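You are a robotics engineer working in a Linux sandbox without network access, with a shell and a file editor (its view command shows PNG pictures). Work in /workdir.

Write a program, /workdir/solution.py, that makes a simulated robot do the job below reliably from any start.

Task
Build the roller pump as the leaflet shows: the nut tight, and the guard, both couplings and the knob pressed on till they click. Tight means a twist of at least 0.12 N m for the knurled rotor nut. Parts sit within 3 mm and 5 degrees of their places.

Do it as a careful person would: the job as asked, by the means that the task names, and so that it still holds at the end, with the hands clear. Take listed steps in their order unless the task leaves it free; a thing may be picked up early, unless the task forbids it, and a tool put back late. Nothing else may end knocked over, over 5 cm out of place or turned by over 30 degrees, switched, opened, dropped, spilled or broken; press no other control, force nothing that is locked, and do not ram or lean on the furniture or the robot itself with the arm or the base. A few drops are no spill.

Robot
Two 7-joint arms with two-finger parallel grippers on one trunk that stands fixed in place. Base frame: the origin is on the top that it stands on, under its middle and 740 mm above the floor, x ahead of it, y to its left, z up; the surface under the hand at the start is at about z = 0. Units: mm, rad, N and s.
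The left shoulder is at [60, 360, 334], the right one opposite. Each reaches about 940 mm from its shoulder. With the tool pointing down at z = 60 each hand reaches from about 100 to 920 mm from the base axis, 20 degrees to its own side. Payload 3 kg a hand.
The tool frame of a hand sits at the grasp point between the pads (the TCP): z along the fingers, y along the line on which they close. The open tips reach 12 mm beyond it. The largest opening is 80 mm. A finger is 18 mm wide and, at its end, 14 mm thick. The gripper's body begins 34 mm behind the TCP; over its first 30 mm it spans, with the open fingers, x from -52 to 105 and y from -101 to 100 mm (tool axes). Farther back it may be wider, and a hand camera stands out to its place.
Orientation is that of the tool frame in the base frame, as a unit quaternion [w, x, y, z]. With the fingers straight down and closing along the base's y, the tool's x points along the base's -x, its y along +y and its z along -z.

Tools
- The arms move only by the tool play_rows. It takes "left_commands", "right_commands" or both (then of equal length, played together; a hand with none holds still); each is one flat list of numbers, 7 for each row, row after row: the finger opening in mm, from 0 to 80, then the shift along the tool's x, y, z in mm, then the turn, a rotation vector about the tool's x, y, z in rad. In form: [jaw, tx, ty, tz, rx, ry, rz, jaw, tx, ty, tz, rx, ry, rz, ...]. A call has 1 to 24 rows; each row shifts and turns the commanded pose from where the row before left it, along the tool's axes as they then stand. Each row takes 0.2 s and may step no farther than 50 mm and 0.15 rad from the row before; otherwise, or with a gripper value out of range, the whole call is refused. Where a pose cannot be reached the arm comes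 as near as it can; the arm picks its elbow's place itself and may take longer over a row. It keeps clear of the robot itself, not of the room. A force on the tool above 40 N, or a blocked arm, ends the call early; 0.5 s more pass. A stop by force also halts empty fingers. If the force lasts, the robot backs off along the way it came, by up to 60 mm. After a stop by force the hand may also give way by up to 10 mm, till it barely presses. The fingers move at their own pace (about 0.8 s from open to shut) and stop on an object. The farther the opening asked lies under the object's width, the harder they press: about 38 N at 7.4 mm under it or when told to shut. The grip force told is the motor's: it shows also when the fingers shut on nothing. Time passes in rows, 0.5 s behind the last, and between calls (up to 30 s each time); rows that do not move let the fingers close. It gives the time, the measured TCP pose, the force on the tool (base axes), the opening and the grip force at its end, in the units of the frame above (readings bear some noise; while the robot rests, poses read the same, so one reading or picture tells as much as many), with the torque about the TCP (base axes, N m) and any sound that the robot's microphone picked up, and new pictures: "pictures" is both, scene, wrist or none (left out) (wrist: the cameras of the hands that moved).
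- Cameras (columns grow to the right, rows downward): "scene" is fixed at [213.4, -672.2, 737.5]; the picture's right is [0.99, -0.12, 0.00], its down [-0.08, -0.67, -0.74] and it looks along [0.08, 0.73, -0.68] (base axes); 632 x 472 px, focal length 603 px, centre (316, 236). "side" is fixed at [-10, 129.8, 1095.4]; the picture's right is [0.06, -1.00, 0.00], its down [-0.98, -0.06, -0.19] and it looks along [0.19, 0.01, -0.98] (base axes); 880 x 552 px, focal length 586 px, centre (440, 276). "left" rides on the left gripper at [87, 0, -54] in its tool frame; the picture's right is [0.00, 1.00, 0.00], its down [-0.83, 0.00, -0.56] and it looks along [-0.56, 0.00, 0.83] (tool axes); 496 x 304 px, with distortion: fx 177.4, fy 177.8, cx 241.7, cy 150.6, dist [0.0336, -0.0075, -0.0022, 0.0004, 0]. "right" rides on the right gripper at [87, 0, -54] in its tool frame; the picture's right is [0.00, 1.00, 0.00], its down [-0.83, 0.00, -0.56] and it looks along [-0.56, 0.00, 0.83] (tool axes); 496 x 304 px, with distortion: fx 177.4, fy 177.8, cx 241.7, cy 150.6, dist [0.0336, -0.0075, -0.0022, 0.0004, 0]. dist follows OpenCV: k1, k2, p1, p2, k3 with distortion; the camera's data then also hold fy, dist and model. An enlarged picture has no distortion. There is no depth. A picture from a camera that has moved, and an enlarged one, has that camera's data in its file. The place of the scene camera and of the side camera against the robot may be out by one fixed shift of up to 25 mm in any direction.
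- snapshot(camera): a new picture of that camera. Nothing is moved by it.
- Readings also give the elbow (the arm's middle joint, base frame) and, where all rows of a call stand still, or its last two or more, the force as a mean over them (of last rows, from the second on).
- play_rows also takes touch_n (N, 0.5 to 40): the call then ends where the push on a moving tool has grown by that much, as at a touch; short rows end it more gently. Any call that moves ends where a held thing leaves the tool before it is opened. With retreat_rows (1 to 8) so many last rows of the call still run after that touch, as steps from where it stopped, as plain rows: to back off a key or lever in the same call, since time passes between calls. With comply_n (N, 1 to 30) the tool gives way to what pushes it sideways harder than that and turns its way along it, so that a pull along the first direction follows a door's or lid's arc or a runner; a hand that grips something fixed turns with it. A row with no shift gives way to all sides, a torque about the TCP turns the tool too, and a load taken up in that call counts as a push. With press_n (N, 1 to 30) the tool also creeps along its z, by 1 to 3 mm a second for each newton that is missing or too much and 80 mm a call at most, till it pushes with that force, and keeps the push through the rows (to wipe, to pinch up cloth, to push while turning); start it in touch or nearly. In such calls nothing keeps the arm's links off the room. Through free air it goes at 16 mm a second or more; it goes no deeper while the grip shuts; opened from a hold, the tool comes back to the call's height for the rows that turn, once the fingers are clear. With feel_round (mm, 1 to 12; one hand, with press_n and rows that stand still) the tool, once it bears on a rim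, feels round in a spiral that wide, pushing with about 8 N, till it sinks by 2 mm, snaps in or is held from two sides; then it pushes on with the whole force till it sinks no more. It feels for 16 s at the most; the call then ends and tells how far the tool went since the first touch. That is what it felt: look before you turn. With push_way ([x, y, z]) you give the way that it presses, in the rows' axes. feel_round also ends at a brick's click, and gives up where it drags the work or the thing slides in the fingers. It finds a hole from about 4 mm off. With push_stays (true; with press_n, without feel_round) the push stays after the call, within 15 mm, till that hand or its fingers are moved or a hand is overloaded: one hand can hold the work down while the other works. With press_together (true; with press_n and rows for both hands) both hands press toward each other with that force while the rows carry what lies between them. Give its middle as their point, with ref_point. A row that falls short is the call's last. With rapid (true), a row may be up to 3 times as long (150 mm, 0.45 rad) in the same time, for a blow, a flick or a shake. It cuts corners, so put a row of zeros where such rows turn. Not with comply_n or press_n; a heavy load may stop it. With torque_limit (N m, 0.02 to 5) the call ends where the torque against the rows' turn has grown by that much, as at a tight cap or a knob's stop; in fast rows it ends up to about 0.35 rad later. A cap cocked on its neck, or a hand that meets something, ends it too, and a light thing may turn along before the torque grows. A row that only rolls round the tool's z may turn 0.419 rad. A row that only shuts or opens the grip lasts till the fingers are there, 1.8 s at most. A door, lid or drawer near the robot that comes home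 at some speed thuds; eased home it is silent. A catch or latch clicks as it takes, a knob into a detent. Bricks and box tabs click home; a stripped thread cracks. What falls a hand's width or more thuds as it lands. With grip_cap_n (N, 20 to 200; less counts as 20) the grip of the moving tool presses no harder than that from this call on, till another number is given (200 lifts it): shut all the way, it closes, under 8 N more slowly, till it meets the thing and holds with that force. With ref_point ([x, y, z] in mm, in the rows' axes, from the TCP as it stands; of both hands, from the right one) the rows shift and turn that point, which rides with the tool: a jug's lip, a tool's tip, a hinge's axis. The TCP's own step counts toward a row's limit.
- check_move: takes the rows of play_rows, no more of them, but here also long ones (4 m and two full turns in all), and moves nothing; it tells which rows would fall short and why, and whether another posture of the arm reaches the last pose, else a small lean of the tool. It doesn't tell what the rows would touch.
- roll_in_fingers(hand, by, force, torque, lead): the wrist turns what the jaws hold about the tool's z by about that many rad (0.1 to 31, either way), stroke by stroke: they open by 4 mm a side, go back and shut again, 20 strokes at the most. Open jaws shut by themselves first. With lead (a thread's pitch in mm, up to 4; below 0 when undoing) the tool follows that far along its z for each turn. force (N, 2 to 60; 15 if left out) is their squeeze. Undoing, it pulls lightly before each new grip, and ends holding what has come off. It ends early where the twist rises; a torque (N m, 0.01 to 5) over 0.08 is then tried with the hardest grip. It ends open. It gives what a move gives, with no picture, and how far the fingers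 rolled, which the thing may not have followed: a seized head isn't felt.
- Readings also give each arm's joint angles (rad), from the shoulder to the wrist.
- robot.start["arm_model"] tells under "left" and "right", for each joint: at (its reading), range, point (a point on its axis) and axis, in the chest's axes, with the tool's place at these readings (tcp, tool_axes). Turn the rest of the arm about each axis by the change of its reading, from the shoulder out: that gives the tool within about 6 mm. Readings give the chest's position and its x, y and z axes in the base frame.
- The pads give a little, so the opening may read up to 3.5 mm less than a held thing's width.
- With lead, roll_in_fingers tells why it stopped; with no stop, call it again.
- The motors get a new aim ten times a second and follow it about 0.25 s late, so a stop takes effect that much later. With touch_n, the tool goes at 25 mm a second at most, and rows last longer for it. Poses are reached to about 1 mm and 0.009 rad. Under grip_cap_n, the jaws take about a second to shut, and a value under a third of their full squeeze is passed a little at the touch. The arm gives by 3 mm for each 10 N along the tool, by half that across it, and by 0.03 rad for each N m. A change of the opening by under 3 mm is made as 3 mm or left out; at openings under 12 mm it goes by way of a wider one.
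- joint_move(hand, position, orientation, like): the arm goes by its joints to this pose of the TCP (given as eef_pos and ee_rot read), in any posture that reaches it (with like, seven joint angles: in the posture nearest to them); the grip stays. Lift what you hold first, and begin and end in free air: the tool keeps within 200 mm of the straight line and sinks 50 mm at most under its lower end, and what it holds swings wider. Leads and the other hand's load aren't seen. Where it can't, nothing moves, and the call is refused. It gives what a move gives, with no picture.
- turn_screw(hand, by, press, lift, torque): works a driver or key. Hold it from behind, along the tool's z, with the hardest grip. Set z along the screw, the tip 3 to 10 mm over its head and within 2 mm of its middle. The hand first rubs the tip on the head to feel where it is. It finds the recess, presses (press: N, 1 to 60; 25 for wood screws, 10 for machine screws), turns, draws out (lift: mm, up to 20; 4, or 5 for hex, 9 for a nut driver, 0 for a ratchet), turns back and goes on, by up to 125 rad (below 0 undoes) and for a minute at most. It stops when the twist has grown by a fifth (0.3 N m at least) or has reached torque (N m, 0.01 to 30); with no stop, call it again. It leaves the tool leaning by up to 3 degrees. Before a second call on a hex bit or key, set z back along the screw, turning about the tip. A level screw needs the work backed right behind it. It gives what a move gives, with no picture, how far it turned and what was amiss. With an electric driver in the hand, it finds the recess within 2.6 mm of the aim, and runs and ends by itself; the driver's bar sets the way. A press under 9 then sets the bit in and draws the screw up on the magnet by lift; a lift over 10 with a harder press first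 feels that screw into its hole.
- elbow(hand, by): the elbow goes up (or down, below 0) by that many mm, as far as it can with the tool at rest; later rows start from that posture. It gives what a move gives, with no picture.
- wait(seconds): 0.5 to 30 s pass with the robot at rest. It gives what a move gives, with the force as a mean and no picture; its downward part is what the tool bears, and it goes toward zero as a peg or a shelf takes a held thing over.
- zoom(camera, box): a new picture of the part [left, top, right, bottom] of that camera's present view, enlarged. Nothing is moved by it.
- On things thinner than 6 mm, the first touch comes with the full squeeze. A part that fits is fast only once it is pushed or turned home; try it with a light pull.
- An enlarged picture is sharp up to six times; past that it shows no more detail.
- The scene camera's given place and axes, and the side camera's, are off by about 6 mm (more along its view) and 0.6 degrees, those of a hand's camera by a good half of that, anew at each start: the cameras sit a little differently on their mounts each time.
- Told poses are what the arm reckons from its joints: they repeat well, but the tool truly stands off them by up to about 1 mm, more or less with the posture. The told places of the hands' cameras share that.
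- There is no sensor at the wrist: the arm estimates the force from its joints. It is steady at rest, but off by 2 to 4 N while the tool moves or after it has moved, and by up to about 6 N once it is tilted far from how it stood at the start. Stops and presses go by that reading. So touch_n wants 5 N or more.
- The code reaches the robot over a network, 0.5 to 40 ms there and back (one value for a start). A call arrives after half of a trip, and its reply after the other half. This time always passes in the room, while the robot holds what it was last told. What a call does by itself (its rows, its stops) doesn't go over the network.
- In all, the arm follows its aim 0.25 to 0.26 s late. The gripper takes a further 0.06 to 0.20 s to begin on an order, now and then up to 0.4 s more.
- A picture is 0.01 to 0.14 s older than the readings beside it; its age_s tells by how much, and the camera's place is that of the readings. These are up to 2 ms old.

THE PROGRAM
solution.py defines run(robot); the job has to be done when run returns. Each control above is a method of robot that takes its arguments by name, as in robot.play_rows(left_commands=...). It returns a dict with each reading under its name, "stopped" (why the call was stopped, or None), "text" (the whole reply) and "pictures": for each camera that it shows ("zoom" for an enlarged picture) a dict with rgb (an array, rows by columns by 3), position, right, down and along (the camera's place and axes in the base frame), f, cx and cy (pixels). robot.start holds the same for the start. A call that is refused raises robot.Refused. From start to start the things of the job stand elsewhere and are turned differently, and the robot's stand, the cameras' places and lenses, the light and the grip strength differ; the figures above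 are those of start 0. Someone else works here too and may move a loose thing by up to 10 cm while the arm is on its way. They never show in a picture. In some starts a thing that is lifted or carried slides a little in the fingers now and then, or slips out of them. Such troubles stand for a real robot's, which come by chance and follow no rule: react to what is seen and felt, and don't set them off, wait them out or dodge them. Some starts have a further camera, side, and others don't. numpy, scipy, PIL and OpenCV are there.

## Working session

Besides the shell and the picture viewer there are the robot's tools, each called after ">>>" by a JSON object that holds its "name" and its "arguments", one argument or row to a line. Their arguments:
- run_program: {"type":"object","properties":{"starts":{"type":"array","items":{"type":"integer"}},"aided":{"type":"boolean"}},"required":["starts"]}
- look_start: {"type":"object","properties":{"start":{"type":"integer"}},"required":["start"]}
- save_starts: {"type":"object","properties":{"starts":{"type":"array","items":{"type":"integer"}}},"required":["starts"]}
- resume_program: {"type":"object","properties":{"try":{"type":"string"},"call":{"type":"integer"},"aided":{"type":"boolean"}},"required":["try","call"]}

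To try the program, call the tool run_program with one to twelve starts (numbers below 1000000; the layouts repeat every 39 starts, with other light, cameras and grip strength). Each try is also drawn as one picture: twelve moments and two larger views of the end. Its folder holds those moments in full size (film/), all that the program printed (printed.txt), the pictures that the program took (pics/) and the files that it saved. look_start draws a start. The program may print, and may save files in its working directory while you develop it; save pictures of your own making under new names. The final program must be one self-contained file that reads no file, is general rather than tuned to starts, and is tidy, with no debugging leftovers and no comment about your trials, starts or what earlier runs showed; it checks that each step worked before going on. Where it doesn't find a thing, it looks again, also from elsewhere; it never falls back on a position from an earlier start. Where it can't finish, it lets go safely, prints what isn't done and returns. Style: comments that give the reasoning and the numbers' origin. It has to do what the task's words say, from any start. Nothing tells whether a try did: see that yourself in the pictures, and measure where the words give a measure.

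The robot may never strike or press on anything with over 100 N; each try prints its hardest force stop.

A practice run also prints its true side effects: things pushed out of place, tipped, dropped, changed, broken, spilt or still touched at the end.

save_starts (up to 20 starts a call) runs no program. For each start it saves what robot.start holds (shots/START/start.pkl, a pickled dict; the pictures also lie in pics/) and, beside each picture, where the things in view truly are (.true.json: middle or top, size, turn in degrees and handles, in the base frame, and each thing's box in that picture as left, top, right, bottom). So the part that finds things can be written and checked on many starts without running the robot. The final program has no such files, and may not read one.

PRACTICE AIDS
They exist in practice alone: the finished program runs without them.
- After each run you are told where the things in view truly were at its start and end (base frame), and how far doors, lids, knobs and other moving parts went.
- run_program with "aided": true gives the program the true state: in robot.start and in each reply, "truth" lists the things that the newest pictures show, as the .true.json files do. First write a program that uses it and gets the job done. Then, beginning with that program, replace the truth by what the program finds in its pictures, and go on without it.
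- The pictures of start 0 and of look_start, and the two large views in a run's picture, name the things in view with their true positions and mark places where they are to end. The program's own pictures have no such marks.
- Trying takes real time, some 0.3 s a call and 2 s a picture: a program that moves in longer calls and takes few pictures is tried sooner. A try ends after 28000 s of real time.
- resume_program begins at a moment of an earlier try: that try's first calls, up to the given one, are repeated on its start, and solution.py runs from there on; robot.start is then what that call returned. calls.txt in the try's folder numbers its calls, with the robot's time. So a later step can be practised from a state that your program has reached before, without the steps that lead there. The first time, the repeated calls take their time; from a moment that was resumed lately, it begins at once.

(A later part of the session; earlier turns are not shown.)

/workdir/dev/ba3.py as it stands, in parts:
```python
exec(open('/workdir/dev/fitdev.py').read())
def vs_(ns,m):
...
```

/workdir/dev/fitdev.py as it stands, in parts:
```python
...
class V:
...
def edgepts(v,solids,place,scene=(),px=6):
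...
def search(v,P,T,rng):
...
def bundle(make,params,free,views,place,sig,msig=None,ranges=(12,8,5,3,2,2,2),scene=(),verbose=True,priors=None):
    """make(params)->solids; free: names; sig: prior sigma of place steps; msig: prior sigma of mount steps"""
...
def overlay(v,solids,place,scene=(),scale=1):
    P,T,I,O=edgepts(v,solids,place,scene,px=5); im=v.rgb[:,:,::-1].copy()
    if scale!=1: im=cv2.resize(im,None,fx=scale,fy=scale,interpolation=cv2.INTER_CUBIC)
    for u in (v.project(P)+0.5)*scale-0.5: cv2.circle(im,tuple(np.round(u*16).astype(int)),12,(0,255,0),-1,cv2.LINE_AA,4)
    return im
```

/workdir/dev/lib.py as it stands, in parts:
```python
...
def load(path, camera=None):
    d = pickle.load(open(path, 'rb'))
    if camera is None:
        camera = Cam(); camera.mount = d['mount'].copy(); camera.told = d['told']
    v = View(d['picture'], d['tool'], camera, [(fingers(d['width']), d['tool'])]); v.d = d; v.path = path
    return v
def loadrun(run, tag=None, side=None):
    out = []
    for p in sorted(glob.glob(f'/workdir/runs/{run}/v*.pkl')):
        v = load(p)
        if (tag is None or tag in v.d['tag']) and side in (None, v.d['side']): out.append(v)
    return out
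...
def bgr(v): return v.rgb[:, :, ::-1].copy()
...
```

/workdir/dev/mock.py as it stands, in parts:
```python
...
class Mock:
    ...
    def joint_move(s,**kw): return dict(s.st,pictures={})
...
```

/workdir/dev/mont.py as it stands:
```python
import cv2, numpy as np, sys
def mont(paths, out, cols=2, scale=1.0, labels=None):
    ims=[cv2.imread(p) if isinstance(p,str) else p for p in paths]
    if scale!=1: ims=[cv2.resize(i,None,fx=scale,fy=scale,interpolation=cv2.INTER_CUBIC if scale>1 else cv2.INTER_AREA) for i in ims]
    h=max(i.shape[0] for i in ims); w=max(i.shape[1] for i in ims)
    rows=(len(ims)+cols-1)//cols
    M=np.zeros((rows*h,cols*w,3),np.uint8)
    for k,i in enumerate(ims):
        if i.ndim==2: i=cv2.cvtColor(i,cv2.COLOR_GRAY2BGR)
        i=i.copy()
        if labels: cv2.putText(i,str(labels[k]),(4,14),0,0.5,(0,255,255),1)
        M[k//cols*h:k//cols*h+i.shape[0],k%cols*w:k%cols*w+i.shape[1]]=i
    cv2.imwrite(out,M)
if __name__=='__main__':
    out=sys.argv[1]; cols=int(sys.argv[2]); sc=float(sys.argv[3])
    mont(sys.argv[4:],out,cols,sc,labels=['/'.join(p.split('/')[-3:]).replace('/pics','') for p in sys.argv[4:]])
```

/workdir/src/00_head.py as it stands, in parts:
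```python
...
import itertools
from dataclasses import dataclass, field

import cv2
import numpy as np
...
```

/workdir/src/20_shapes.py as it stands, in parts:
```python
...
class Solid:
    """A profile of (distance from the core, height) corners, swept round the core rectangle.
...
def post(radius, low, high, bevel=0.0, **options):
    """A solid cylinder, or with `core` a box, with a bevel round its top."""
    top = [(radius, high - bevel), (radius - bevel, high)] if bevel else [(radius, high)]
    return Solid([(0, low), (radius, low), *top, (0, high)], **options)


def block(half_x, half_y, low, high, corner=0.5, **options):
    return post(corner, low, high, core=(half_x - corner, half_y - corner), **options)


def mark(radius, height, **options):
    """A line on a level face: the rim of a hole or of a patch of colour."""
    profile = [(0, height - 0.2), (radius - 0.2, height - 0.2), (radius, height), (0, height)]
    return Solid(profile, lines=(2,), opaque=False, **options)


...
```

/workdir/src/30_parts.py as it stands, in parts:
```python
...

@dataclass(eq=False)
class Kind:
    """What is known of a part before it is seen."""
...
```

```bash
cd /workdir && cat dev/x_models.py dev/dump.py dev/lib.py dev/build.py dev/fitdev.py; cat runs/015_start7/log.txt; echo; cat runs/015_start12/log.txt
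```

```text
def run(robot):
    b = Bench(robot); b.survey()
    note('loose', [(t.kind.name, t.middle.round(), round(t.score, 2)) for t in b.loose])
    arm = b.arms[1]; B = b.base[arm]
    targets = [('base', B, apply(B, (22, 0, -20)), 130), ('knobshaft', B, apply(B, (93, -38, 8)), 24), ('stud', B, apply(B, (0, 0, 22)), 32)]
    seen = set()
    for t in b.loose:
        if t.kind not in seen and t.score > 0.5 and t.kind is not outlet and 280 < norm(t.middle - arm.shoulder * [1, 1, 0]) < 720:
            seen.add(t.kind); targets.append((t.kind.name, t.place, t.middle, t.kind.radius + 12))
    for name, place, c, size in targets:
        TAG[0] = name; STATE['place'] = place
        n = 0
        for k in range(5):
            ch = list(itertools.product((0, -0.3, 0.3), (-0.3, 0, 0.3, 0.6)))
            tools = [shift(z=max(0, 62 - c[2] - size)) @ hand_pose(c, k * 1.257 + y, t) @ shift(-8, 0, -40 - size) for y, t in ch]
            like = [abs(y) + 4 * abs(t - (0.3 if k % 2 else -0.3)) for y, t in ch]
            for _, i in ranked(arm, tools, 80, b.scene(arm), extra=like)[:4]:
                if b.go(arm, tools[i], jaw=80):
                    arm.look(ball(c, size)); n += 1
                    break
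        note(name, n, 'views')
import pickle, time, os
np.set_printoptions(precision=2, suppress=True, linewidth=200)
_DUMPS = [0]; TAG = ['']; _T0 = time.time(); STATE = {}
def DUMP(arm, view, picture, **extra):
    _DUMPS[0] += 1
    pickle.dump(dict(picture=picture, tool=view.tool, mount=arm.camera.mount, told=arm.camera.told, side=arm.side, width=arm.width, tag=TAG[0], joints=arm.joints, **STATE, **extra), open(f'v{_DUMPS[0]:03d}.pkl', 'wb'))
    view.number = _DUMPS[0]
def note(*args):
    args = [f'{a:.2f}' if isinstance(a, float) else a for a in args]
    with open('log.txt', 'a') as f: print(f'[{time.time() - _T0:.0f}s v{_DUMPS[0]}]', *args, file=f)
"""Loads the program's own code for offline use, plus helpers."""
import sys, glob, pickle, json, os, time, subprocess
import numpy as np, cv2
np.set_printoptions(precision=2, suppress=True, linewidth=200)
sys.path.insert(0, '/workdir/dev')
from mont import mont
_src = ''
import re
for _f in sorted(glob.glob('/workdir/src/*.py')):
    _t = ''
    for _l in open(_f):
        if '#DEV' in _l:
            _c, _r = _l.split('#DEV', 1)
            _l = re.match(r' *', _c).group() + (_r.strip() or 'pass') + '\n'
        _t += _l
    exec(compile(_t, _f, 'exec'))
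class Cam: pass
def load(path, camera=None):
    d = pickle.load(open(path, 'rb'))
    if camera is None:
        camera = Cam(); camera.mount = d['mount'].copy(); camera.told = d['told']
    v = View(d['picture'], d['tool'], camera, [(fingers(d['width']), d['tool'])]); v.d = d; v.path = path
    return v
def loadrun(run, tag=None, side=None):
    out = []
    for p in sorted(glob.glob(f'/workdir/runs/{run}/v*.pkl')):
        v = load(p)
        if (tag is None or tag in v.d['tag']) and side in (None, v.d['side']): out.append(v)
    return out
def truth(start):
    things = {}
    for p in glob.glob(f'/workdir/shots/{start % 39}/pics/*.true.json'):
        for th in json.load(open(p))['things']: things[(th['name'], tuple(th['centre']))] = th
    return list(things.values())
def bgr(v): return v.rgb[:, :, ::-1].copy()
def draw(v, solids, place, im=None, scene=(), colour=(0, 255, 0), scale=1):
    if im is None:
        im = bgr(v)
        if scale != 1: im = cv2.resize(im, None, fx=scale, fy=scale, interpolation=cv2.INTER_CUBIC)
    P, _ = v.edges(solids, place, scene)
    for u in (v.project(P) + 0.5) * scale - 0.5: cv2.circle(im, tuple(np.round(u * 16).astype(int)), 10, colour, -1, cv2.LINE_AA, 4)
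    return im
"""build.py final | build.py dev [extra files...] -> solution.py"""
import sys, glob, re
mode=sys.argv[1]; out=''
for f in sorted(glob.glob('/workdir/src/*.py')):
    for line in open(f):
        if '#DEV' in line:
            code,repl=line.split('#DEV',1); ind=re.match(r' *',code).group()
            if mode=='final' or repl.strip():
                if repl.strip(): out+=ind+repl.strip()+'\n'
                continue
        out+=line
if mode!='final':
    for f in ['/workdir/dev/dump.py']+sys.argv[2:]: out+='\n'+open(f).read()
open('/workdir/solution.py','w').write(out.rstrip('\n')+'\n')
import symtable, builtins, ast
top=symtable.symtable(out,'solution.py','exec'); known={s.get_name() for s in top.get_symbols() if s.is_assigned() or s.is_imported() or s.is_namespace()}|set(dir(builtins))
used=set()
def walk(t):
    for s in t.get_symbols():
        if s.is_referenced() and (t is top or s.is_global()):
            used.add(s.get_name())
            if s.get_name() not in known: print('UNDEFINED',s.get_name(),'in',t.get_name())
    for c in t.get_children(): walk(c)
walk(top)
tree=ast.parse(out); attrs={n.attr for n in ast.walk(tree) if isinstance(n,ast.Attribute) and isinstance(n.ctx,ast.Load)}
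defs={n.name for n in ast.walk(tree) if isinstance(n,ast.FunctionDef)}|{n.attr for n in ast.walk(tree) if isinstance(n,ast.Attribute) and isinstance(n.ctx,ast.Store)}|{n.target.id for n in ast.walk(tree) if isinstance(n,ast.AnnAssign)}
for n in ast.walk(tree):
    if isinstance(n,ast.Attribute) and isinstance(n.value,ast.Name) and n.value.id in('self','arm','bench','view','kind','thing') and n.attr not in defs: print('NO ATTRIBUTE',n.value.id,n.attr,n.lineno)
if mode=='final':
    print('unused:',sorted((known-set(dir(builtins))-used-{'run'})|{d for d in defs if d not in attrs and d not in used and not d.startswith('__') and d!='run'}))
    print('long lines:',[i+1 for i,l in enumerate(out.split('\n')) if len(l)>100], 'lines',out.count('\n'))
"""Offline bundle adjustment with shape parameters free (dev only)."""
import numpy as np, cv2, json, pickle, sys, glob, os
from scipy.spatial.transform import Rotation
np.set_printoptions(precision=3,suppress=True,linewidth=200)
for f in ['10_geometry','20_shapes']: exec(open(f'/workdir/src/{f}.py').read())
sys.path.insert(0,'/workdir/dev')
from mont import mont
def ortho(M):
    u,s,v=np.linalg.svd(M); return u@v
class V:
    def __init__(s,pic,told=None):
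        s.rgb=pic['rgb']; s.f=pic['f']; s.c=np.array([pic['cx'],pic['cy']])
        s.told=pose(pic['position'],ortho(np.array([pic['right'],pic['down'],pic['along']]).T)) if told is None else told
        lab=cv2.cvtColor(s.rgb.astype(np.float32)/255,cv2.COLOR_RGB2Lab)*np.float32([1,1.5,1.5])
        s.img=cv2.GaussianBlur(lab,(0,0),0.8); s.mount=np.eye(4); s.extra=[]
    @property
    def pose(s): return s.told@s.mount
    def project(s,P):
        q=apply(inverse(s.pose),P); return q[...,:2]/q[...,2:]*s.f+s.c+PIX
PIX=-0.5
def loadpic(png):
    j=json.load(open(png[:-4]+'.json')); j={k:(np.array(v) if isinstance(v,list) else v) for k,v in j.items()}
    j['rgb']=cv2.imread(png)[:,:,::-1].copy(); return j
def edgepts(v,solids,place,scene=(),px=6):
    eye=v.pose[:3,3]; le=apply(inverse(place),eye); sp=px*max(norm(le-[0,0,solids[0].high]),50)/v.f
    P=[];T=[];I=[];O=[]
    for k,s in enumerate(solids):
        if not s.drawn: continue
        for p,t,i,o in s.edges(le,sp):
            P.append(p);T.append(t);I.append(np.tile([k,i],(len(p),1)));O.append(o)
    P=apply(place,np.vstack(P));T=np.vstack(T)@place[:3,:3].T;I=np.vstack(I);O=np.vstack(O)
    uv=v.project(P); H,W=v.rgb.shape[:2]
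    ok=(uv>3).all(1)&(uv<[W-4,H-4]).all(1)&(apply(inverse(v.pose),P)[:,2]>10)
    ok[ok]=~hidden_by([(solids,place),*scene,*v.extra],P[ok],eye)
    return P[ok],T[ok],I[ok],O[ok]
def search(v,P,T,rng):
    uv=v.project(P); t=v.project(P+0.1*T)-uv; t/=norm(t)[:,None]+1e-9; n=np.stack([-t[:,1],t[:,0]],1)
    s=np.arange(-rng-1,rng+1.01,0.5); prof=0
    for o in (-1.5,0,1.5):
        q=(uv[:,None]+s[None,:,None]*n[:,None]+o*t[:,None]).astype(np.float32)
        prof=prof+cv2.remap(v.img,q[...,0],q[...,1],cv2.INTER_LINEAR,borderMode=cv2.BORDER_REPLICATE)/3
    g=norm(prof[:,2:]-prof[:,:-2]); s=s[1:-1]
    peak=(g[:,1:-1]>=g[:,:-2])&(g[:,1:-1]>g[:,2:])
    sc=np.where(peak,np.sqrt(g[:,1:-1])*np.exp(-0.5*(s[1:-1]/(rng*0.8))**2),0); k=sc.argmax(1)+1; r=np.arange(len(P))
    a,b,c=g[r,k-1],g[r,k],g[r,k+1]; off=s[k]+0.25*(a-c)/np.minimum(a-2*b+c,-1e-6)
    b=np.where(sc.max(1)>0,b,0); off=np.clip(off,-rng,rng)
    q=apply(inverse(v.pose),P); gc=np.column_stack([n,-(n*q[:,:2]).sum(1)/q[:,2]])*v.f/q[:,2:]
    return off,b,gc,q,uv,n
def bundle(make,params,free,views,place,sig,msig=None,ranges=(12,8,5,3,2,2,2),scene=(),verbose=True,priors=None):
    """make(params)->solids; free: names; sig: prior sigma of place steps; msig: prior sigma of mount steps"""
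    params=dict(params); tot=np.zeros(12+len(free))
    sg=np.r_[sig,np.zeros(6) if msig is None else msig,[3.0]*len(free)]
    for rng in ranges:
        solids=make(params); A=[];B=[];Wt=[];per=[]
        ds=[]
        for nme in free:
            p2=dict(params); p2[nme]+=0.01; s2=make(p2)
            ds.append([((b.profile-a.profile)/0.01,(b.at-a.at)/0.01,(b.core-a.core)/0.01) for a,b in zip(solids,s2)])
        for v in views:
            P,T,I,O=edgepts(v,solids,place,scene)
            if len(P)==0: per.append((0,0,0)); continue
            off,b,gc,q,uv,n=search(v,P,T,rng)
            gl=gc@v.pose[:3,:3].T@place[:3,:3]; Pl=apply(inverse(place),P)
            J=[gl,np.cross(Pl,gl),-gc,-np.cross(q,gc)]
            for d in ds:
                col=np.zeros(len(P))
                for k,(dp,da,dc) in enumerate(d):
                    m=I[:,0]==k
                    if not m.any(): continue
                    i=I[m,1]; dd=(dp[np.floor(i).astype(int)]+dp[np.ceil(i).astype(int)%len(dp)])/2
                    rel=Pl[m,:2]-solids[k].at
                    dxy=O[m]*dd[:,:1]+da+np.sign(rel)*dc*(np.abs(O[m])>1e-6)
                    col[m]=(gl[m,:2]*dxy).sum(1)+gl[m,2]*dd[:,1]
                J.append(col[:,None])
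            w=np.clip(b/3,0,1)**2
            A.append(np.hstack(J));B.append(off);Wt.append(w); per.append((len(P),np.sqrt(np.average(np.minimum(off**2,4),weights=w+1e-9)),np.mean((abs(off)<1)&(b>1.5))))
        A=np.vstack(A);B=np.concatenate(B);Wt=np.concatenate(Wt); m=sg>0; x=np.zeros(len(sg))
        for it in range(6):
            r=B-A@x; w=Wt/(1+(r/(0.25*rng))**2)**2 if it else Wt/(1+(r/(0.6*rng))**2)
            H=(A[:,m].T*w)@A[:,m]+np.diag(1/sg[m]**2); x[m]=np.linalg.solve(H,(A[:,m].T*w)@B-tot[m]/sg[m]**2)
        tot+=x; place=moved(place,x[:6])
        if msig is not None:
            M=moved(views[0].mount,x[6:12])
            for v in views: v.mount=M
        for nme,d in zip(free,x[12:]): params[nme]+=d
    sd=np.zeros(len(sg)); sd[m]=np.sqrt(np.diag(np.linalg.inv(H)))
    if verbose:
        print('place',place[:3,3],'yaw',np.degrees(heading(place)).round(2),'lean',np.degrees(lean(place)).round(2),'mount',views[0].mount[:3,3],np.degrees(rotation_vector(views[0].mount)))
        print({k:(round(float(params[k]),2),round(float(s),2)) for k,s in zip(free,sd[12:])}); print(' '.join(f'{n}:{a:.2f}/{b:.2f}' for n,a,b in per))
    return params,place
def overlay(v,solids,place,scene=(),scale=1):
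    P,T,I,O=edgepts(v,solids,place,scene,px=5); im=v.rgb[:,:,::-1].copy()
    if scale!=1: im=cv2.resize(im,None,fx=scale,fy=scale,interpolation=cv2.INTER_CUBIC)
    for u in (v.project(P)+0.5)*scale-0.5: cv2.circle(im,tuple(np.round(u*16).astype(int)),12,(0,255,0),-1,cv2.LINE_AA,4)
    return im
[20s v16] calibrated left 6 first [ 1.45 -1.48  0.3   2.09  3.14  0.07] mount [ 2.01  2.06 -0.09] [-0.33 -0.    0.11] base [274.88 -27.82  46.27] -89.78 [0.89, 0.99, 0.94, 0.98, 0.9, 0.95]
[38s v22] calibrated right 6 first [ 1.73 -1.79  0.24 -2.56  0.12 -1.22] mount [-3.04 -0.49 -1.32] [-0.19  0.14  0.12] base [275.22 -28.19  46.23] -90.03 [0.87, 0.98, 0.91, 0.98, 0.94, 0.99]
[43s v22] loose [('guard', array([ 228., -232.,   12.]), np.float64(1.0)), ('knob', array([ 337., -280.,    8.]), np.float64(1.0)), ('plate', array([162., 167.,   4.]), np.float64(0.92)), ('roller', array([379., 159.,   9.]), np.float64(0.9)), ('roller', array([384.,  52.,   9.]), np.float64(0.89)), ('nut', array([226., 229.,   7.]), np.float64(0.89)), ('roller', array([126.,  24.,   9.]), np.float64(0.85)), ('roller', array([367., -16.,   9.]), np.float64(0.84)), ('outlet coupling', array([319., 126.,   8.]), np.float64(0.82)), ('cassette', array([ 394., -151.,   24.]), np.float64(0.8)), ('rotor', array([116., -49.,  16.]), np.float64(0.76)), ('inlet coupling', array([460.,  96.,   8.]), np.float64(0.75)), ('knob', array([276., 488.,   8.]), np.float64(0.6)), ('roller', array([433., 543.,   9.]), np.float64(0.56)), ('roller', array([269., 560.,   9.]), np.float64(0.43))]
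[55s v27] base 5 views
[63s v32] knobshaft 5 views
[76s v37] stud 5 views
[87s v42] knob 5 views
[92s v42] plate 0 views
[96s v42] roller 0 views
[101s v42] nut 0 views
[106s v43] cassette 1 views
[110s v43] rotor 0 views
[114s v43] inlet coupling 0 views

[20s v16] calibrated left 6 first [ 1.52 -1.29  0.26 -1.15  1.05 -2.22] mount [-1.53  0.55 -2.33] [-0.16  0.14 -0.09] base [275.16 -27.96  46.27] -90.13 [0.89, 0.98, 0.93, 0.99, 0.9, 0.98]
[36s v22] calibrated right 6 first [ 1.48 -1.38  0.13  0.83  1.55  0.29] mount [1.6  1.44 0.23] [-0.04 -0.2  -0.27] base [275.18 -28.15  46.18] -90.02 [0.82, 0.98, 0.93, 0.98, 0.9, 0.98]
[42s v22] loose [('knob', array([ 422., -308.,    8.]), np.float64(1.0)), ('nut', array([368., 201.,   7.]), np.float64(1.0)), ('roller', array([415., 200.,   9.]), np.float64(0.95)), ('guard', array([ 303., -469.,   12.]), np.float64(0.94)), ('plate', array([387.,  20.,   4.]), np.float64(0.93)), ('roller', array([198., 106.,   9.]), np.float64(0.91)), ('roller', array([426., 107.,   9.]), np.float64(0.91)), ('cassette', array([ 225., -262.,   24.]), np.float64(0.86)), ('roller', array([362., 116.,   9.]), np.float64(0.83)), ('inlet coupling', array([375., -63.,   8.]), np.float64(0.79)), ('rotor', array([241., 274.,  16.]), np.float64(0.7)), ('outlet coupling', array([ 340., -221.,    8.]), np.float64(0.6)), ('nut', array([282., 476.,   7.]), np.float64(0.54)), ('roller', array([436., 536.,   9.]), np.float64(0.52)), ('roller', array([266., 586.,   9.]), np.float64(0.43))]
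[54s v27] base 5 views
[62s v32] knobshaft 5 views
[75s v37] stud 5 views
[85s v42] knob 5 views
[95s v47] nut 5 views
[105s v52] roller 5 views
[115s v57] plate 5 views
[125s v62] inlet coupling 5 views
[133s v66] rotor 4 views
```

```bash
cd /workdir && tail -60 runs/015_start7/calls.txt | cut -c1-260 | head -70; cat > /tmp/m.py <<'E'
exec(open('/workdir/dev/lib.py').read())
vs=loadrun('015_start7')
for v in vs[36:]: print(v.path[-8:], v.d['tag'], v.tool[:3,3], np.array(v.d['joints']))
d=pickle.load(open('shots/0/start.pkl','rb')); print(np.array(d['arm_model']['right']['range']), np.array(d['arm_model']['left']['range']))
E
python3 /tmp/m.py
```

```text
183 147.0 s check_move
184 147.1 s check_move
185 149.2 s play_rows
186 149.2 s zoom
187 149.3 s check_move
188 149.4 s check_move
189 149.4 s check_move
190 149.5 s check_move
191 149.5 s check_move
192 149.6 s check_move
193 149.6 s check_move
194 149.7 s check_move
195 149.7 s check_move
196 149.8 s check_move
197 149.8 s check_move
198 149.9 s check_move
199 149.9 s check_move
200 150.0 s check_move
201 150.0 s check_move
202 150.1 s check_move
203 150.1 s check_move
204 150.2 s check_move
205 150.2 s check_move
206 150.3 s check_move
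207 150.3 s check_move
208 150.4 s check_move
209 150.5 s check_move
210 150.5 s check_move
211 150.6 s check_move
212 150.6 s check_move
213 150.7 s check_move
214 150.7 s check_move
215 150.8 s check_move
216 150.8 s check_move
217 150.9 s check_move
218 150.9 s check_move
219 151.0 s check_move
220 151.1 s check_move
221 151.1 s check_move
222 151.2 s check_move
223 151.2 s check_move
224 151.3 s check_move
225 151.3 s check_move
226 151.4 s check_move
227 151.4 s check_move
228 151.5 s check_move
229 151.5 s check_move
230 151.6 s check_move
231 151.6 s check_move
232 151.7 s check_move
233 151.7 s check_move
234 151.8 s check_move
235 151.8 s check_move
236 151.9 s check_move
237 151.9 s check_move
238 152.0 s check_move
239 152.1 s check_move
240 152.1 s check_move
241 152.2 s check_move
242 152.2 s check_move
v037.pkl stud [279.  -34.  141.2] [-1.51  0.09  2.46  2.75 -0.13  0.46  2.02]
v038.pkl knob [ 363.7 -280.1   97.9] [-1.54  0.09  1.74  2.8  -0.04  0.65  0.25]
v039.pkl knob [ 352.3 -257.4   97.3] [-1.49  0.11  1.83  2.82 -0.46  0.67 -0.2 ]
v040.pkl knob [ 348.1 -283.8  101.2] [-1.61  0.7   1.53  2.81 -0.83  0.85 -2.06]
v041.pkl knob [ 348.2 -275.7  102.1] [-1.47  0.75  1.54  2.76 -0.96  1.03 -2.49]
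v042.pkl knob [ 333.9 -268.7  101.9] [-2.01 -0.32  2.6   2.5   2.88 -0.47 -1.03]
v043.pkl cassette [ 361.8 -140.3  163.2] [-1.82 -0.19  2.66  2.36  2.77 -0.52 -1.67]
[[-2.86  2.86]
 [-1.73  1.73]
 [-2.86  2.86]
 [ 0.1   3.04]
 [-2.86  2.86]
 [-0.58  3.12]
 [-3.65  2.08]] [[-2.86  2.86]
 [-1.73  1.73]
 [-2.86  2.86]
 [ 0.1   3.04]
 [-2.86  2.86]
 [-0.58  3.12]
 [-3.65  2.08]]
```

```bash
cd /workdir
cat dev/mont.py; cat > /tmp/m.py <<'E'
exec(open('/workdir/dev/lib.py').read())
vs=loadrun('015_start12')
ims=[bgr(v) for v in vs if v.d['tag']=='knobshaft'][:4]+[bgr(v) for v in vs if v.d['tag']=='base'][:2]
h=np.vstack([np.hstack(ims[i:i+2]) for i in (0,2,4)]); print(h.shape); cv2.imwrite('/tmp/a.png',h)
E
python3 /tmp/m.py
```

```text
import cv2, numpy as np, sys
def mont(paths, out, cols=2, scale=1.0, labels=None):
    ims=[cv2.imread(p) if isinstance(p,str) else p for p in paths]
    if scale!=1: ims=[cv2.resize(i,None,fx=scale,fy=scale,interpolation=cv2.INTER_CUBIC if scale>1 else cv2.INTER_AREA) for i in ims]
    h=max(i.shape[0] for i in ims); w=max(i.shape[1] for i in ims)
    rows=(len(ims)+cols-1)//cols
    M=np.zeros((rows*h,cols*w,3),np.uint8)
    for k,i in enumerate(ims):
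        if i.ndim==2: i=cv2.cvtColor(i,cv2.COLOR_GRAY2BGR)
        i=i.copy()
        if labels: cv2.putText(i,str(labels[k]),(4,14),0,0.5,(0,255,255),1)
        M[k//cols*h:k//cols*h+i.shape[0],k%cols*w:k%cols*w+i.shape[1]]=i
    cv2.imwrite(out,M)
if __name__=='__main__':
    out=sys.argv[1]; cols=int(sys.argv[2]); sc=float(sys.argv[3])
    mont(sys.argv[4:],out,cols,sc,labels=['/'.join(p.split('/')[-3:]).replace('/pics','') for p in sys.argv[4:]])
(915, 992, 3)
```

View /tmp/a.png

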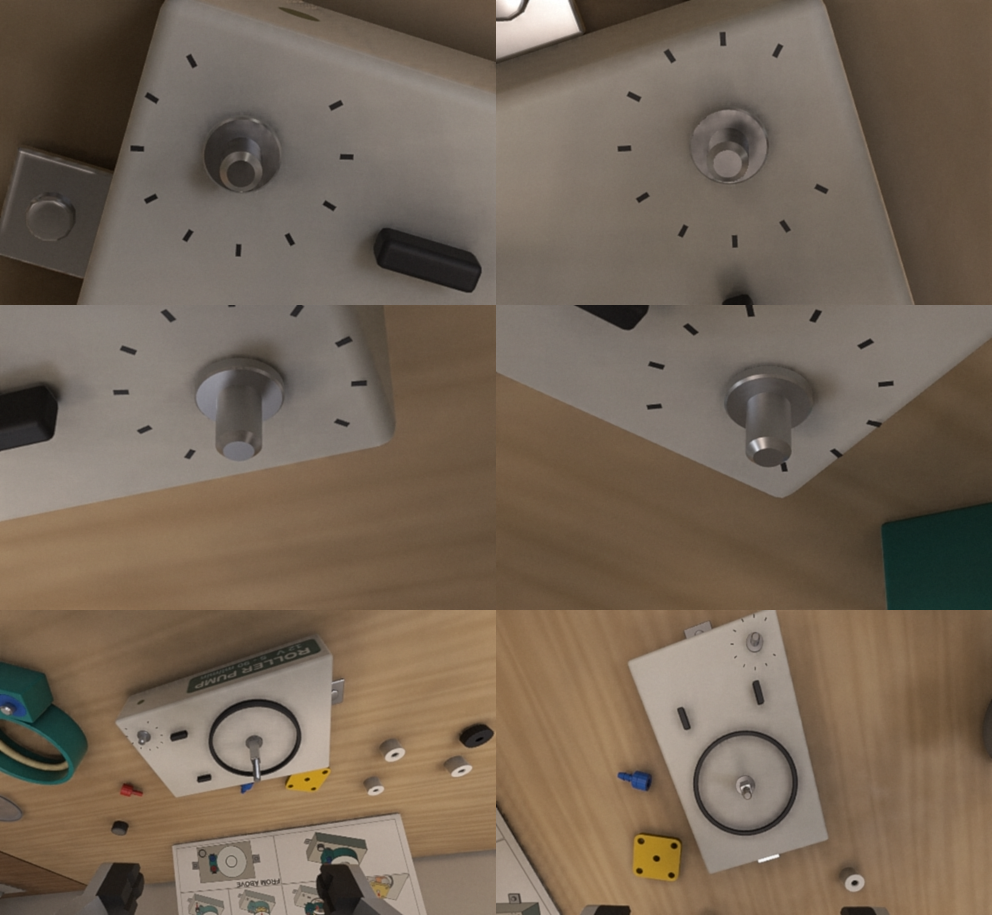

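```bash
cd /workdir && cat > dev/shape.py <<'E'
"""exec for offline shape fits on dumped views."""
exec(open('/workdir/dev/fitdev.py').read())
exec(open('/workdir/src/30_parts.py').read().replace('@dataclass(eq=False)\nclass Kind','from dataclasses import dataclass, field\n@dataclass(eq=False)\nclass Kind'))
def fingers(width):
    parts = []
    for side in (-1, 1):
        parts.append(block(9.5, 8.5, -9.5, 12.5, at=(0, side * (width / 2 + 6.5))))
        parts.append(block(12, 12, -38, -9.5, at=(0, side * (width / 2 + 16))))
    return parts
def views(run, tag):
    out=[]
    for p in sorted(glob.glob(f'/workdir/runs/{run}/v*.pkl')):
        d=pickle.load(open(p,'rb'))
        if d['tag']==tag:
            v=V(d['picture'],d['tool']@d['mount']); v.d=d; v.extra=[(fingers(d['width']),d['tool'])]; out.append(v)
    return out
def show(vs,solids,place,out='/tmp/a.png',cols=3,scale=0.7,crop=None,scene=()):
    ims=[overlay(v,solids,place,scene) for v in vs]
    if crop: ims=[i[:,248-crop:248+crop] for i in ims]
    mont(ims,out,cols,scale)
E
cat > /tmp/m.py <<'E'
exec(open('/workdir/dev/shape.py').read())
for run in ('015_start12','015_start7'):
    vs=views(run,'knobshaft'); B=vs[0].d['place']
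    mk=lambda p:[Solid([(0,0),(p['w'],0),(p['w'],p['wh']-0.4),(p['w']-0.4,p['wh']),(0,p['wh'])],at=(p['x'],p['y'])),
        Solid([(0,p['wh']),(p['r'],p['wh']),(p['r'],p['hb']),(p['rt'],p['h']),(0,p['h'])],at=(p['x'],p['y']),lines=(2,3))]
    p=dict(x=93,y=-38,w=6,wh=2,r=3,hb=13,rt=1.8,h=14)
    # coarse search
    best=[]
    for x in np.arange(88,99,1.):
        for y in np.arange(-43,-33,1.):
            p.update(x=x,y=y); s=0
            for v in vs:
                P,T,I,O=edgepts(v,mk(p),B); off,b,*_=search(v,P,T,4); s+=np.mean(np.sqrt(b))
            best.append((s,x,y))
    s,x,y=max(best); p.update(x=x,y=y); print(s,x,y)
    p,_=bundle(mk,p,list(p),vs,B,[0]*6,ranges=(8,6,5,3,3,2,2))
    show(vs,mk(p),B,crop=150,scale=0.8,cols=5)
    vs=views(run,'base')
    mb=lambda p:[Solid([(0,-46),(3,-46),(3,-1.5),(1.5,0),(0,0)],core=(p['hx']-3,p['hy']-3),at=(p['x'],p['y']))]
    p,_=bundle(mb,dict(hx=88,hy=55,x=22,y=0),['hx','hy','x','y'],vs,B,[0]*6,ranges=(12,8,6,5,3,3,2,2))
E
python3 /tmp/m.py
```

```text
8.424395 94.0 -36.0
place [275.185 -28.147  46.175] yaw -90.02 lean 0.04 mount [0. 0. 0.] [0. 0. 0.]
{'x': (93.89, 0.02), 'y': (-36.24, 0.02), 'w': (5.76, 0.03), 'wh': (2.24, 0.06), 'r': (3.0, 0.02), 'hb': (11.93, 0.06), 'rt': (1.88, 0.06), 'h': (13.51, 0.1)}
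81:0.94/0.48 77:1.08/0.45 90:1.33/0.28 137:0.79/0.46 149:0.76/0.53
place [275.185 -28.147  46.175] yaw -90.02 lean 0.04 mount [0. 0. 0.] [0. 0. 0.]
{'hx': (89.48, 0.07), 'hy': (55.42, 0.06), 'x': (21.8, 0.07), 'y': (0.05, 0.06)}
116:0.57/0.92 114:0.25/0.99 125:0.76/0.76 156:0.78/0.66 133:0.69/0.80
9.570706 94.0 -36.0
place [275.216 -28.185  46.225] yaw -90.03 lean 0.01 mount [0. 0. 0.] [0. 0. 0.]
{'x': (93.97, 0.03), 'y': (-35.81, 0.02), 'w': (5.75, 0.03), 'wh': (2.19, 0.06), 'r': (3.02, 0.02), 'hb': (12.07, 0.06), 'rt': (1.88, 0.05), 'h': (13.83, 0.08)}
82:1.04/0.39 79:0.99/0.46 89:1.06/0.28 141:1.16/0.33 145:0.77/0.54
place [275.216 -28.185  46.225] yaw -90.03 lean 0.01 mount [0. 0. 0.] [0. 0. 0.]
{'hx': (89.26, 0.07), 'hy': (55.58, 0.07), 'x': (21.58, 0.07), 'y': (0.13, 0.07)}
118:0.59/0.94 115:0.37/0.99 128:0.86/0.57 160:0.62/0.94 135:0.40/0.92
```

View /tmp/a.png

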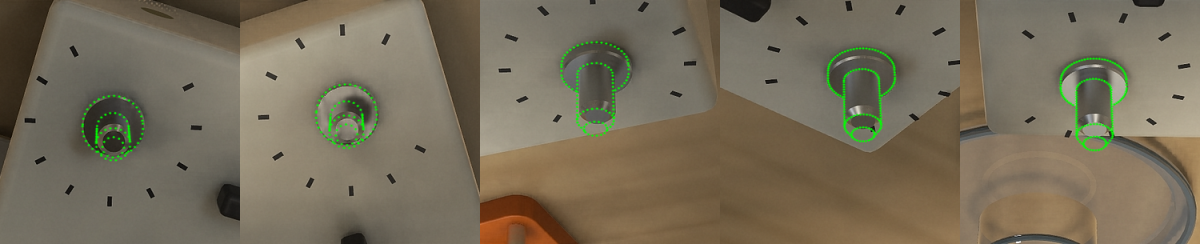

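```bash
cd /workdir && cat > /tmp/m.py <<'E'
exec(open('/workdir/dev/shape.py').read())
ims=[]
for tag in ('knob','nut','roller','inlet coupling'):
    vs=views('015_start12',tag)
    ims+=[v.rgb[20:285,110:385,::-1].copy() for v in vs]
mont(ims,'/tmp/a.png',5,0.8)
E
python3 /tmp/m.py
```

```text
(no output)
```

View /tmp/a.png

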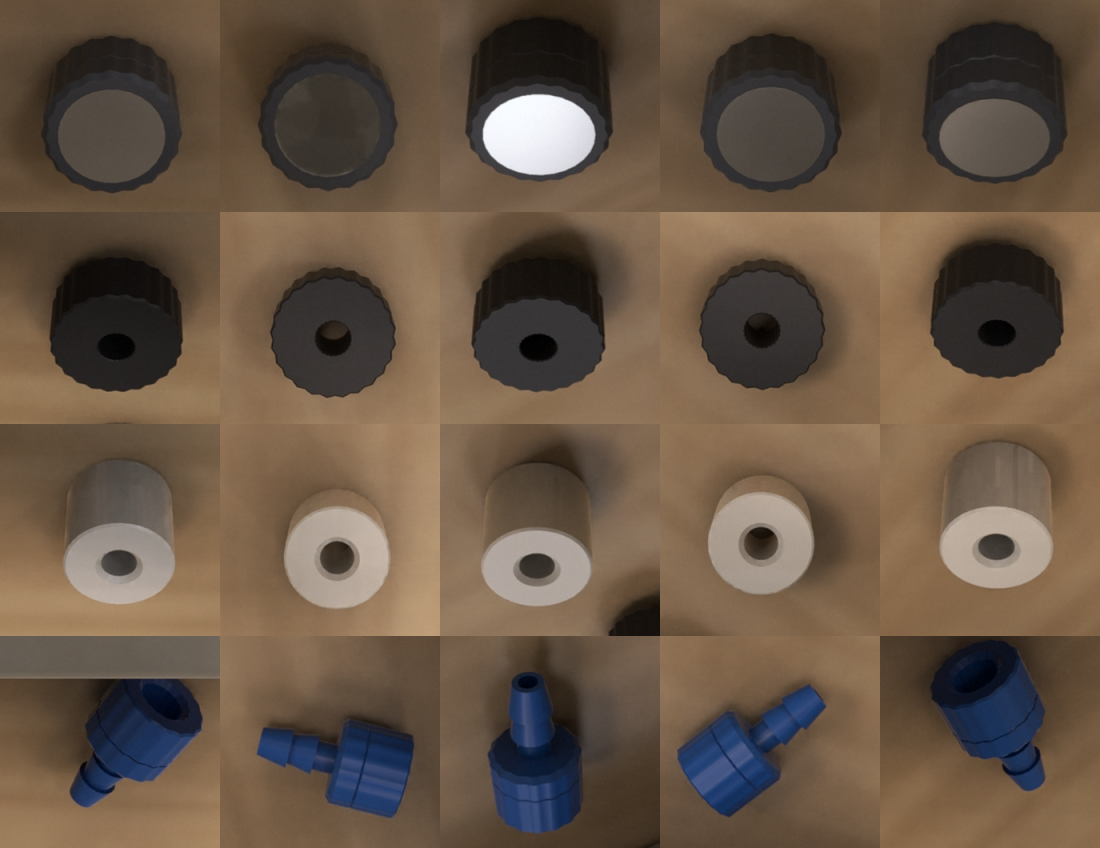

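```bash
cd /workdir && cat > /tmp/m.py <<'E'
exec(open('/workdir/dev/shape.py').read())
ims=[]
def go(tag,mk,p,sig,free=None,run='015_start12',rng=(14,10,8,6,5,3,3,2,2)):
    vs=views(run,tag); P=vs[0].d['place'].copy(); P[2,3]+=0.2
    print(tag)
    _,P=bundle(mk,p,[],vs,P,sig,ranges=(20,16,12,8,6),verbose=False)
    p,P=bundle(mk,p,free or list(p),vs,P,sig,ranges=rng)
    ims.extend(overlay(v,mk(p),P)[20:285,110:385] for v in vs); return p,P
S=[3,3,0,0,0,0]
go('knob',lambda p:[Solid([(0,0),(p['r'],0),(p['r'],p['h']),(0,p['h'])]),mark(p['c'],p['ch'])],dict(r=13.2,h=16,c=10.6,ch=17),S)
go('nut',lambda p:[Solid([(0,0),(7,0),(7,p['l']),(p['r'],p['l']),(p['r'],p['h']),(0,p['h'])],lines=(4,)),mark(p['c'],p['h'])],dict(r=12.1,l=4,h=14,c=3.35),S)
go('roller',lambda p:[post(p['r'],0,p['h'],lines=(2,)),mark(p['c'],p['h']),mark(p['b'],p['bh'])],dict(r=10,h=18,c=4.4,b=3.3,bh=17),S)
go('inlet coupling',lambda p:[Solid([(0,0),(p['r'],0),(p['r'],p['h']),(0,p['h'])],lines=(1,2)),
   Solid([(0,p['h']),(p['n'],p['h']),(p['n'],p['b1']),(p['br'],p['b1']),(p['n2'],p['b2']),(p['br'],p['b2']),(p['t'],p['top']),(0,p['top'])],lines=(3,5,6))],
   dict(r=8.4,h=14,n=2.8,b1=17,br=4,n2=3,b2=22,t=3,top=28),[2,2,2,0.1,0.1,0])
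mont(ims,'/tmp/a.png',5,0.8)
E
python3 /tmp/m.py
```

```text
knob
place [ 422.265 -307.797    0.2  ] yaw 0.0 lean 0.0 mount [0. 0. 0.] [0. 0. 0.]
{'r': (13.07, 0.01), 'h': (15.85, 0.05), 'c': (10.02, 0.01), 'ch': (17.36, 0.03)}
194:0.70/0.80 190:1.03/0.60 204:0.79/0.75 194:0.80/0.78 198:1.15/0.58
nut
place [367.529 202.282   0.2  ] yaw 0.0 lean 0.0 mount [0. 0. 0.] [0. 0. 0.]
{'r': (12.06, 0.02), 'l': (3.49, 0.07), 'h': (13.75, 0.04), 'c': (3.38, 0.03)}
169:1.03/0.51 158:1.24/0.30 169:1.09/0.47 159:0.93/0.68 169:1.16/0.43
roller
place [414.165 202.213   0.2  ] yaw 0.0 lean 0.0 mount [0. 0. 0.] [0. 0. 0.]
{'r': (10.0, 0.01), 'h': (17.73, 0.03), 'c': (3.2, 0.03), 'b': (3.3, 3.0), 'bh': (17.0, 3.0)}
170:1.16/0.41 159:0.59/0.89 170:0.97/0.62 159:0.47/0.95 170:0.89/0.64
inlet coupling
place [362.865 -52.916   8.775] yaw 146.83 lean 90.16 mount [0. 0. 0.] [0. 0. 0.]
{'r': (8.45, 0.02), 'h': (12.86, 0.04), 'n': (2.91, 0.05), 'b1': (17.76, 0.05), 'br': (4.03, 0.03), 'n2': (2.83, 0.09), 'b2': (22.76, 0.04), 't': (2.78, 0.04), 'top': (28.8, 0.05)}
181:0.94/0.56 190:0.96/0.60 192:0.98/0.59 193:0.79/0.74 176:0.82/0.78
```

View /tmp/a.png

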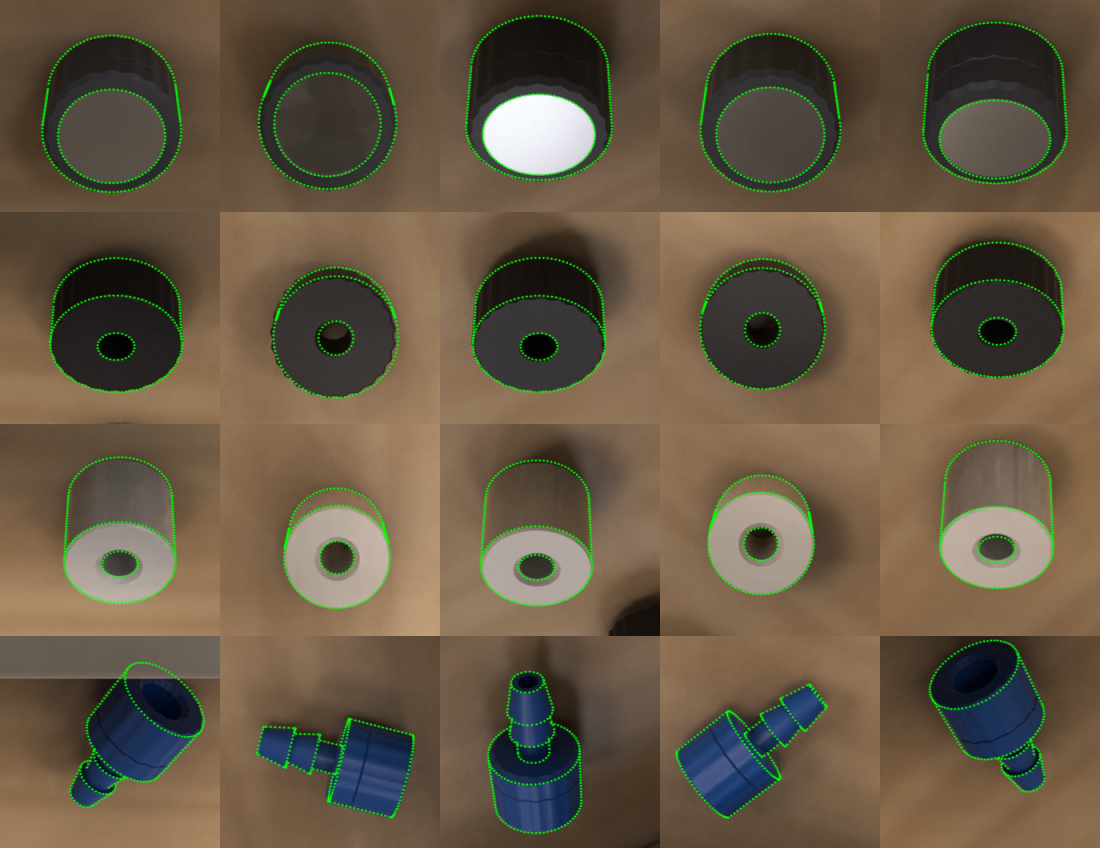

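```bash
cd /workdir && cat > /tmp/m.py <<'E'
exec(open('/workdir/dev/shape.py').read())
ims=[]
def go(tag,mk,p,sig,free=None,run='015_start12',rng=(8,6,5,3,3,2,2)):
    vs=views(run,tag); P=vs[0].d['place'].copy(); P[2,3]+=0.0
    print(tag)
    _,P=bundle(mk,p,[],vs,P,sig,ranges=(20,16,12,8,6),verbose=False)
    p,P=bundle(mk,p,free or list(p),vs,P,sig,ranges=rng)
    ims.extend(overlay(v,mk(p),P)[20:285,110:385] for v in vs[:4]); return p,P
S=[3,3,0,0,0,0.1]
pins=lambda p:[(a*p['pin'],b*p['pin']) for a in(-1,1) for b in(-1,1)]
go('plate',lambda p:[block(p['w'],p['w'],0,p['h'],corner=p['c'],lines=(2,)),mark(p['m0'],p['h']),*(mark(p['m'],p['h'],at=at) for at in pins(p))],dict(w=24,h=8,c=7,m=3.6,m0=3.6,pin=17),S)
go('rotor',lambda p:[block(p['w'],p['w'],0,p['h'],corner=p['c'],lines=(2,)),block(p['hub'],p['hub'],p['h'],p['hh'],lines=(2,)),*(post(p['r'],p['h'],p['top'],bevel=1.2,at=at) for at in pins(p))],dict(w=24,h=7,c=7,hub=7,hh=25.7,r=2.9,top=32,pin=17),S)
mont(ims,'/tmp/a.png',4,0.9)
E
python3 /tmp/m.py
```

```text
plate
place [386.758  22.115   0.   ] yaw 63.56 lean 0.0 mount [0. 0. 0.] [0. 0. 0.]
{'w': (23.94, 0.01), 'h': (8.11, 0.02), 'c': (7.09, 0.1), 'm': (3.64, 0.02), 'm0': (3.74, 0.04), 'pin': (17.02, 0.02)}
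267:0.44/0.92 228:0.83/0.63 263:0.50/0.92 255:0.98/0.49 304:0.56/0.88
rotor
place [240.236 275.683   0.   ] yaw 27.26 lean 0.0 mount [0. 0. 0.] [0. 0. 0.]
{'w': (23.94, 0.02), 'h': (8.39, 0.04), 'c': (7.11, 0.12), 'hub': (6.89, 0.02), 'hh': (26.84, 0.05), 'r': (2.87, 0.01), 'top': (32.91, 0.07), 'pin': (17.0, 0.01)}
393:0.74/0.72 408:0.87/0.71 412:0.67/0.84 395:0.61/0.82
```

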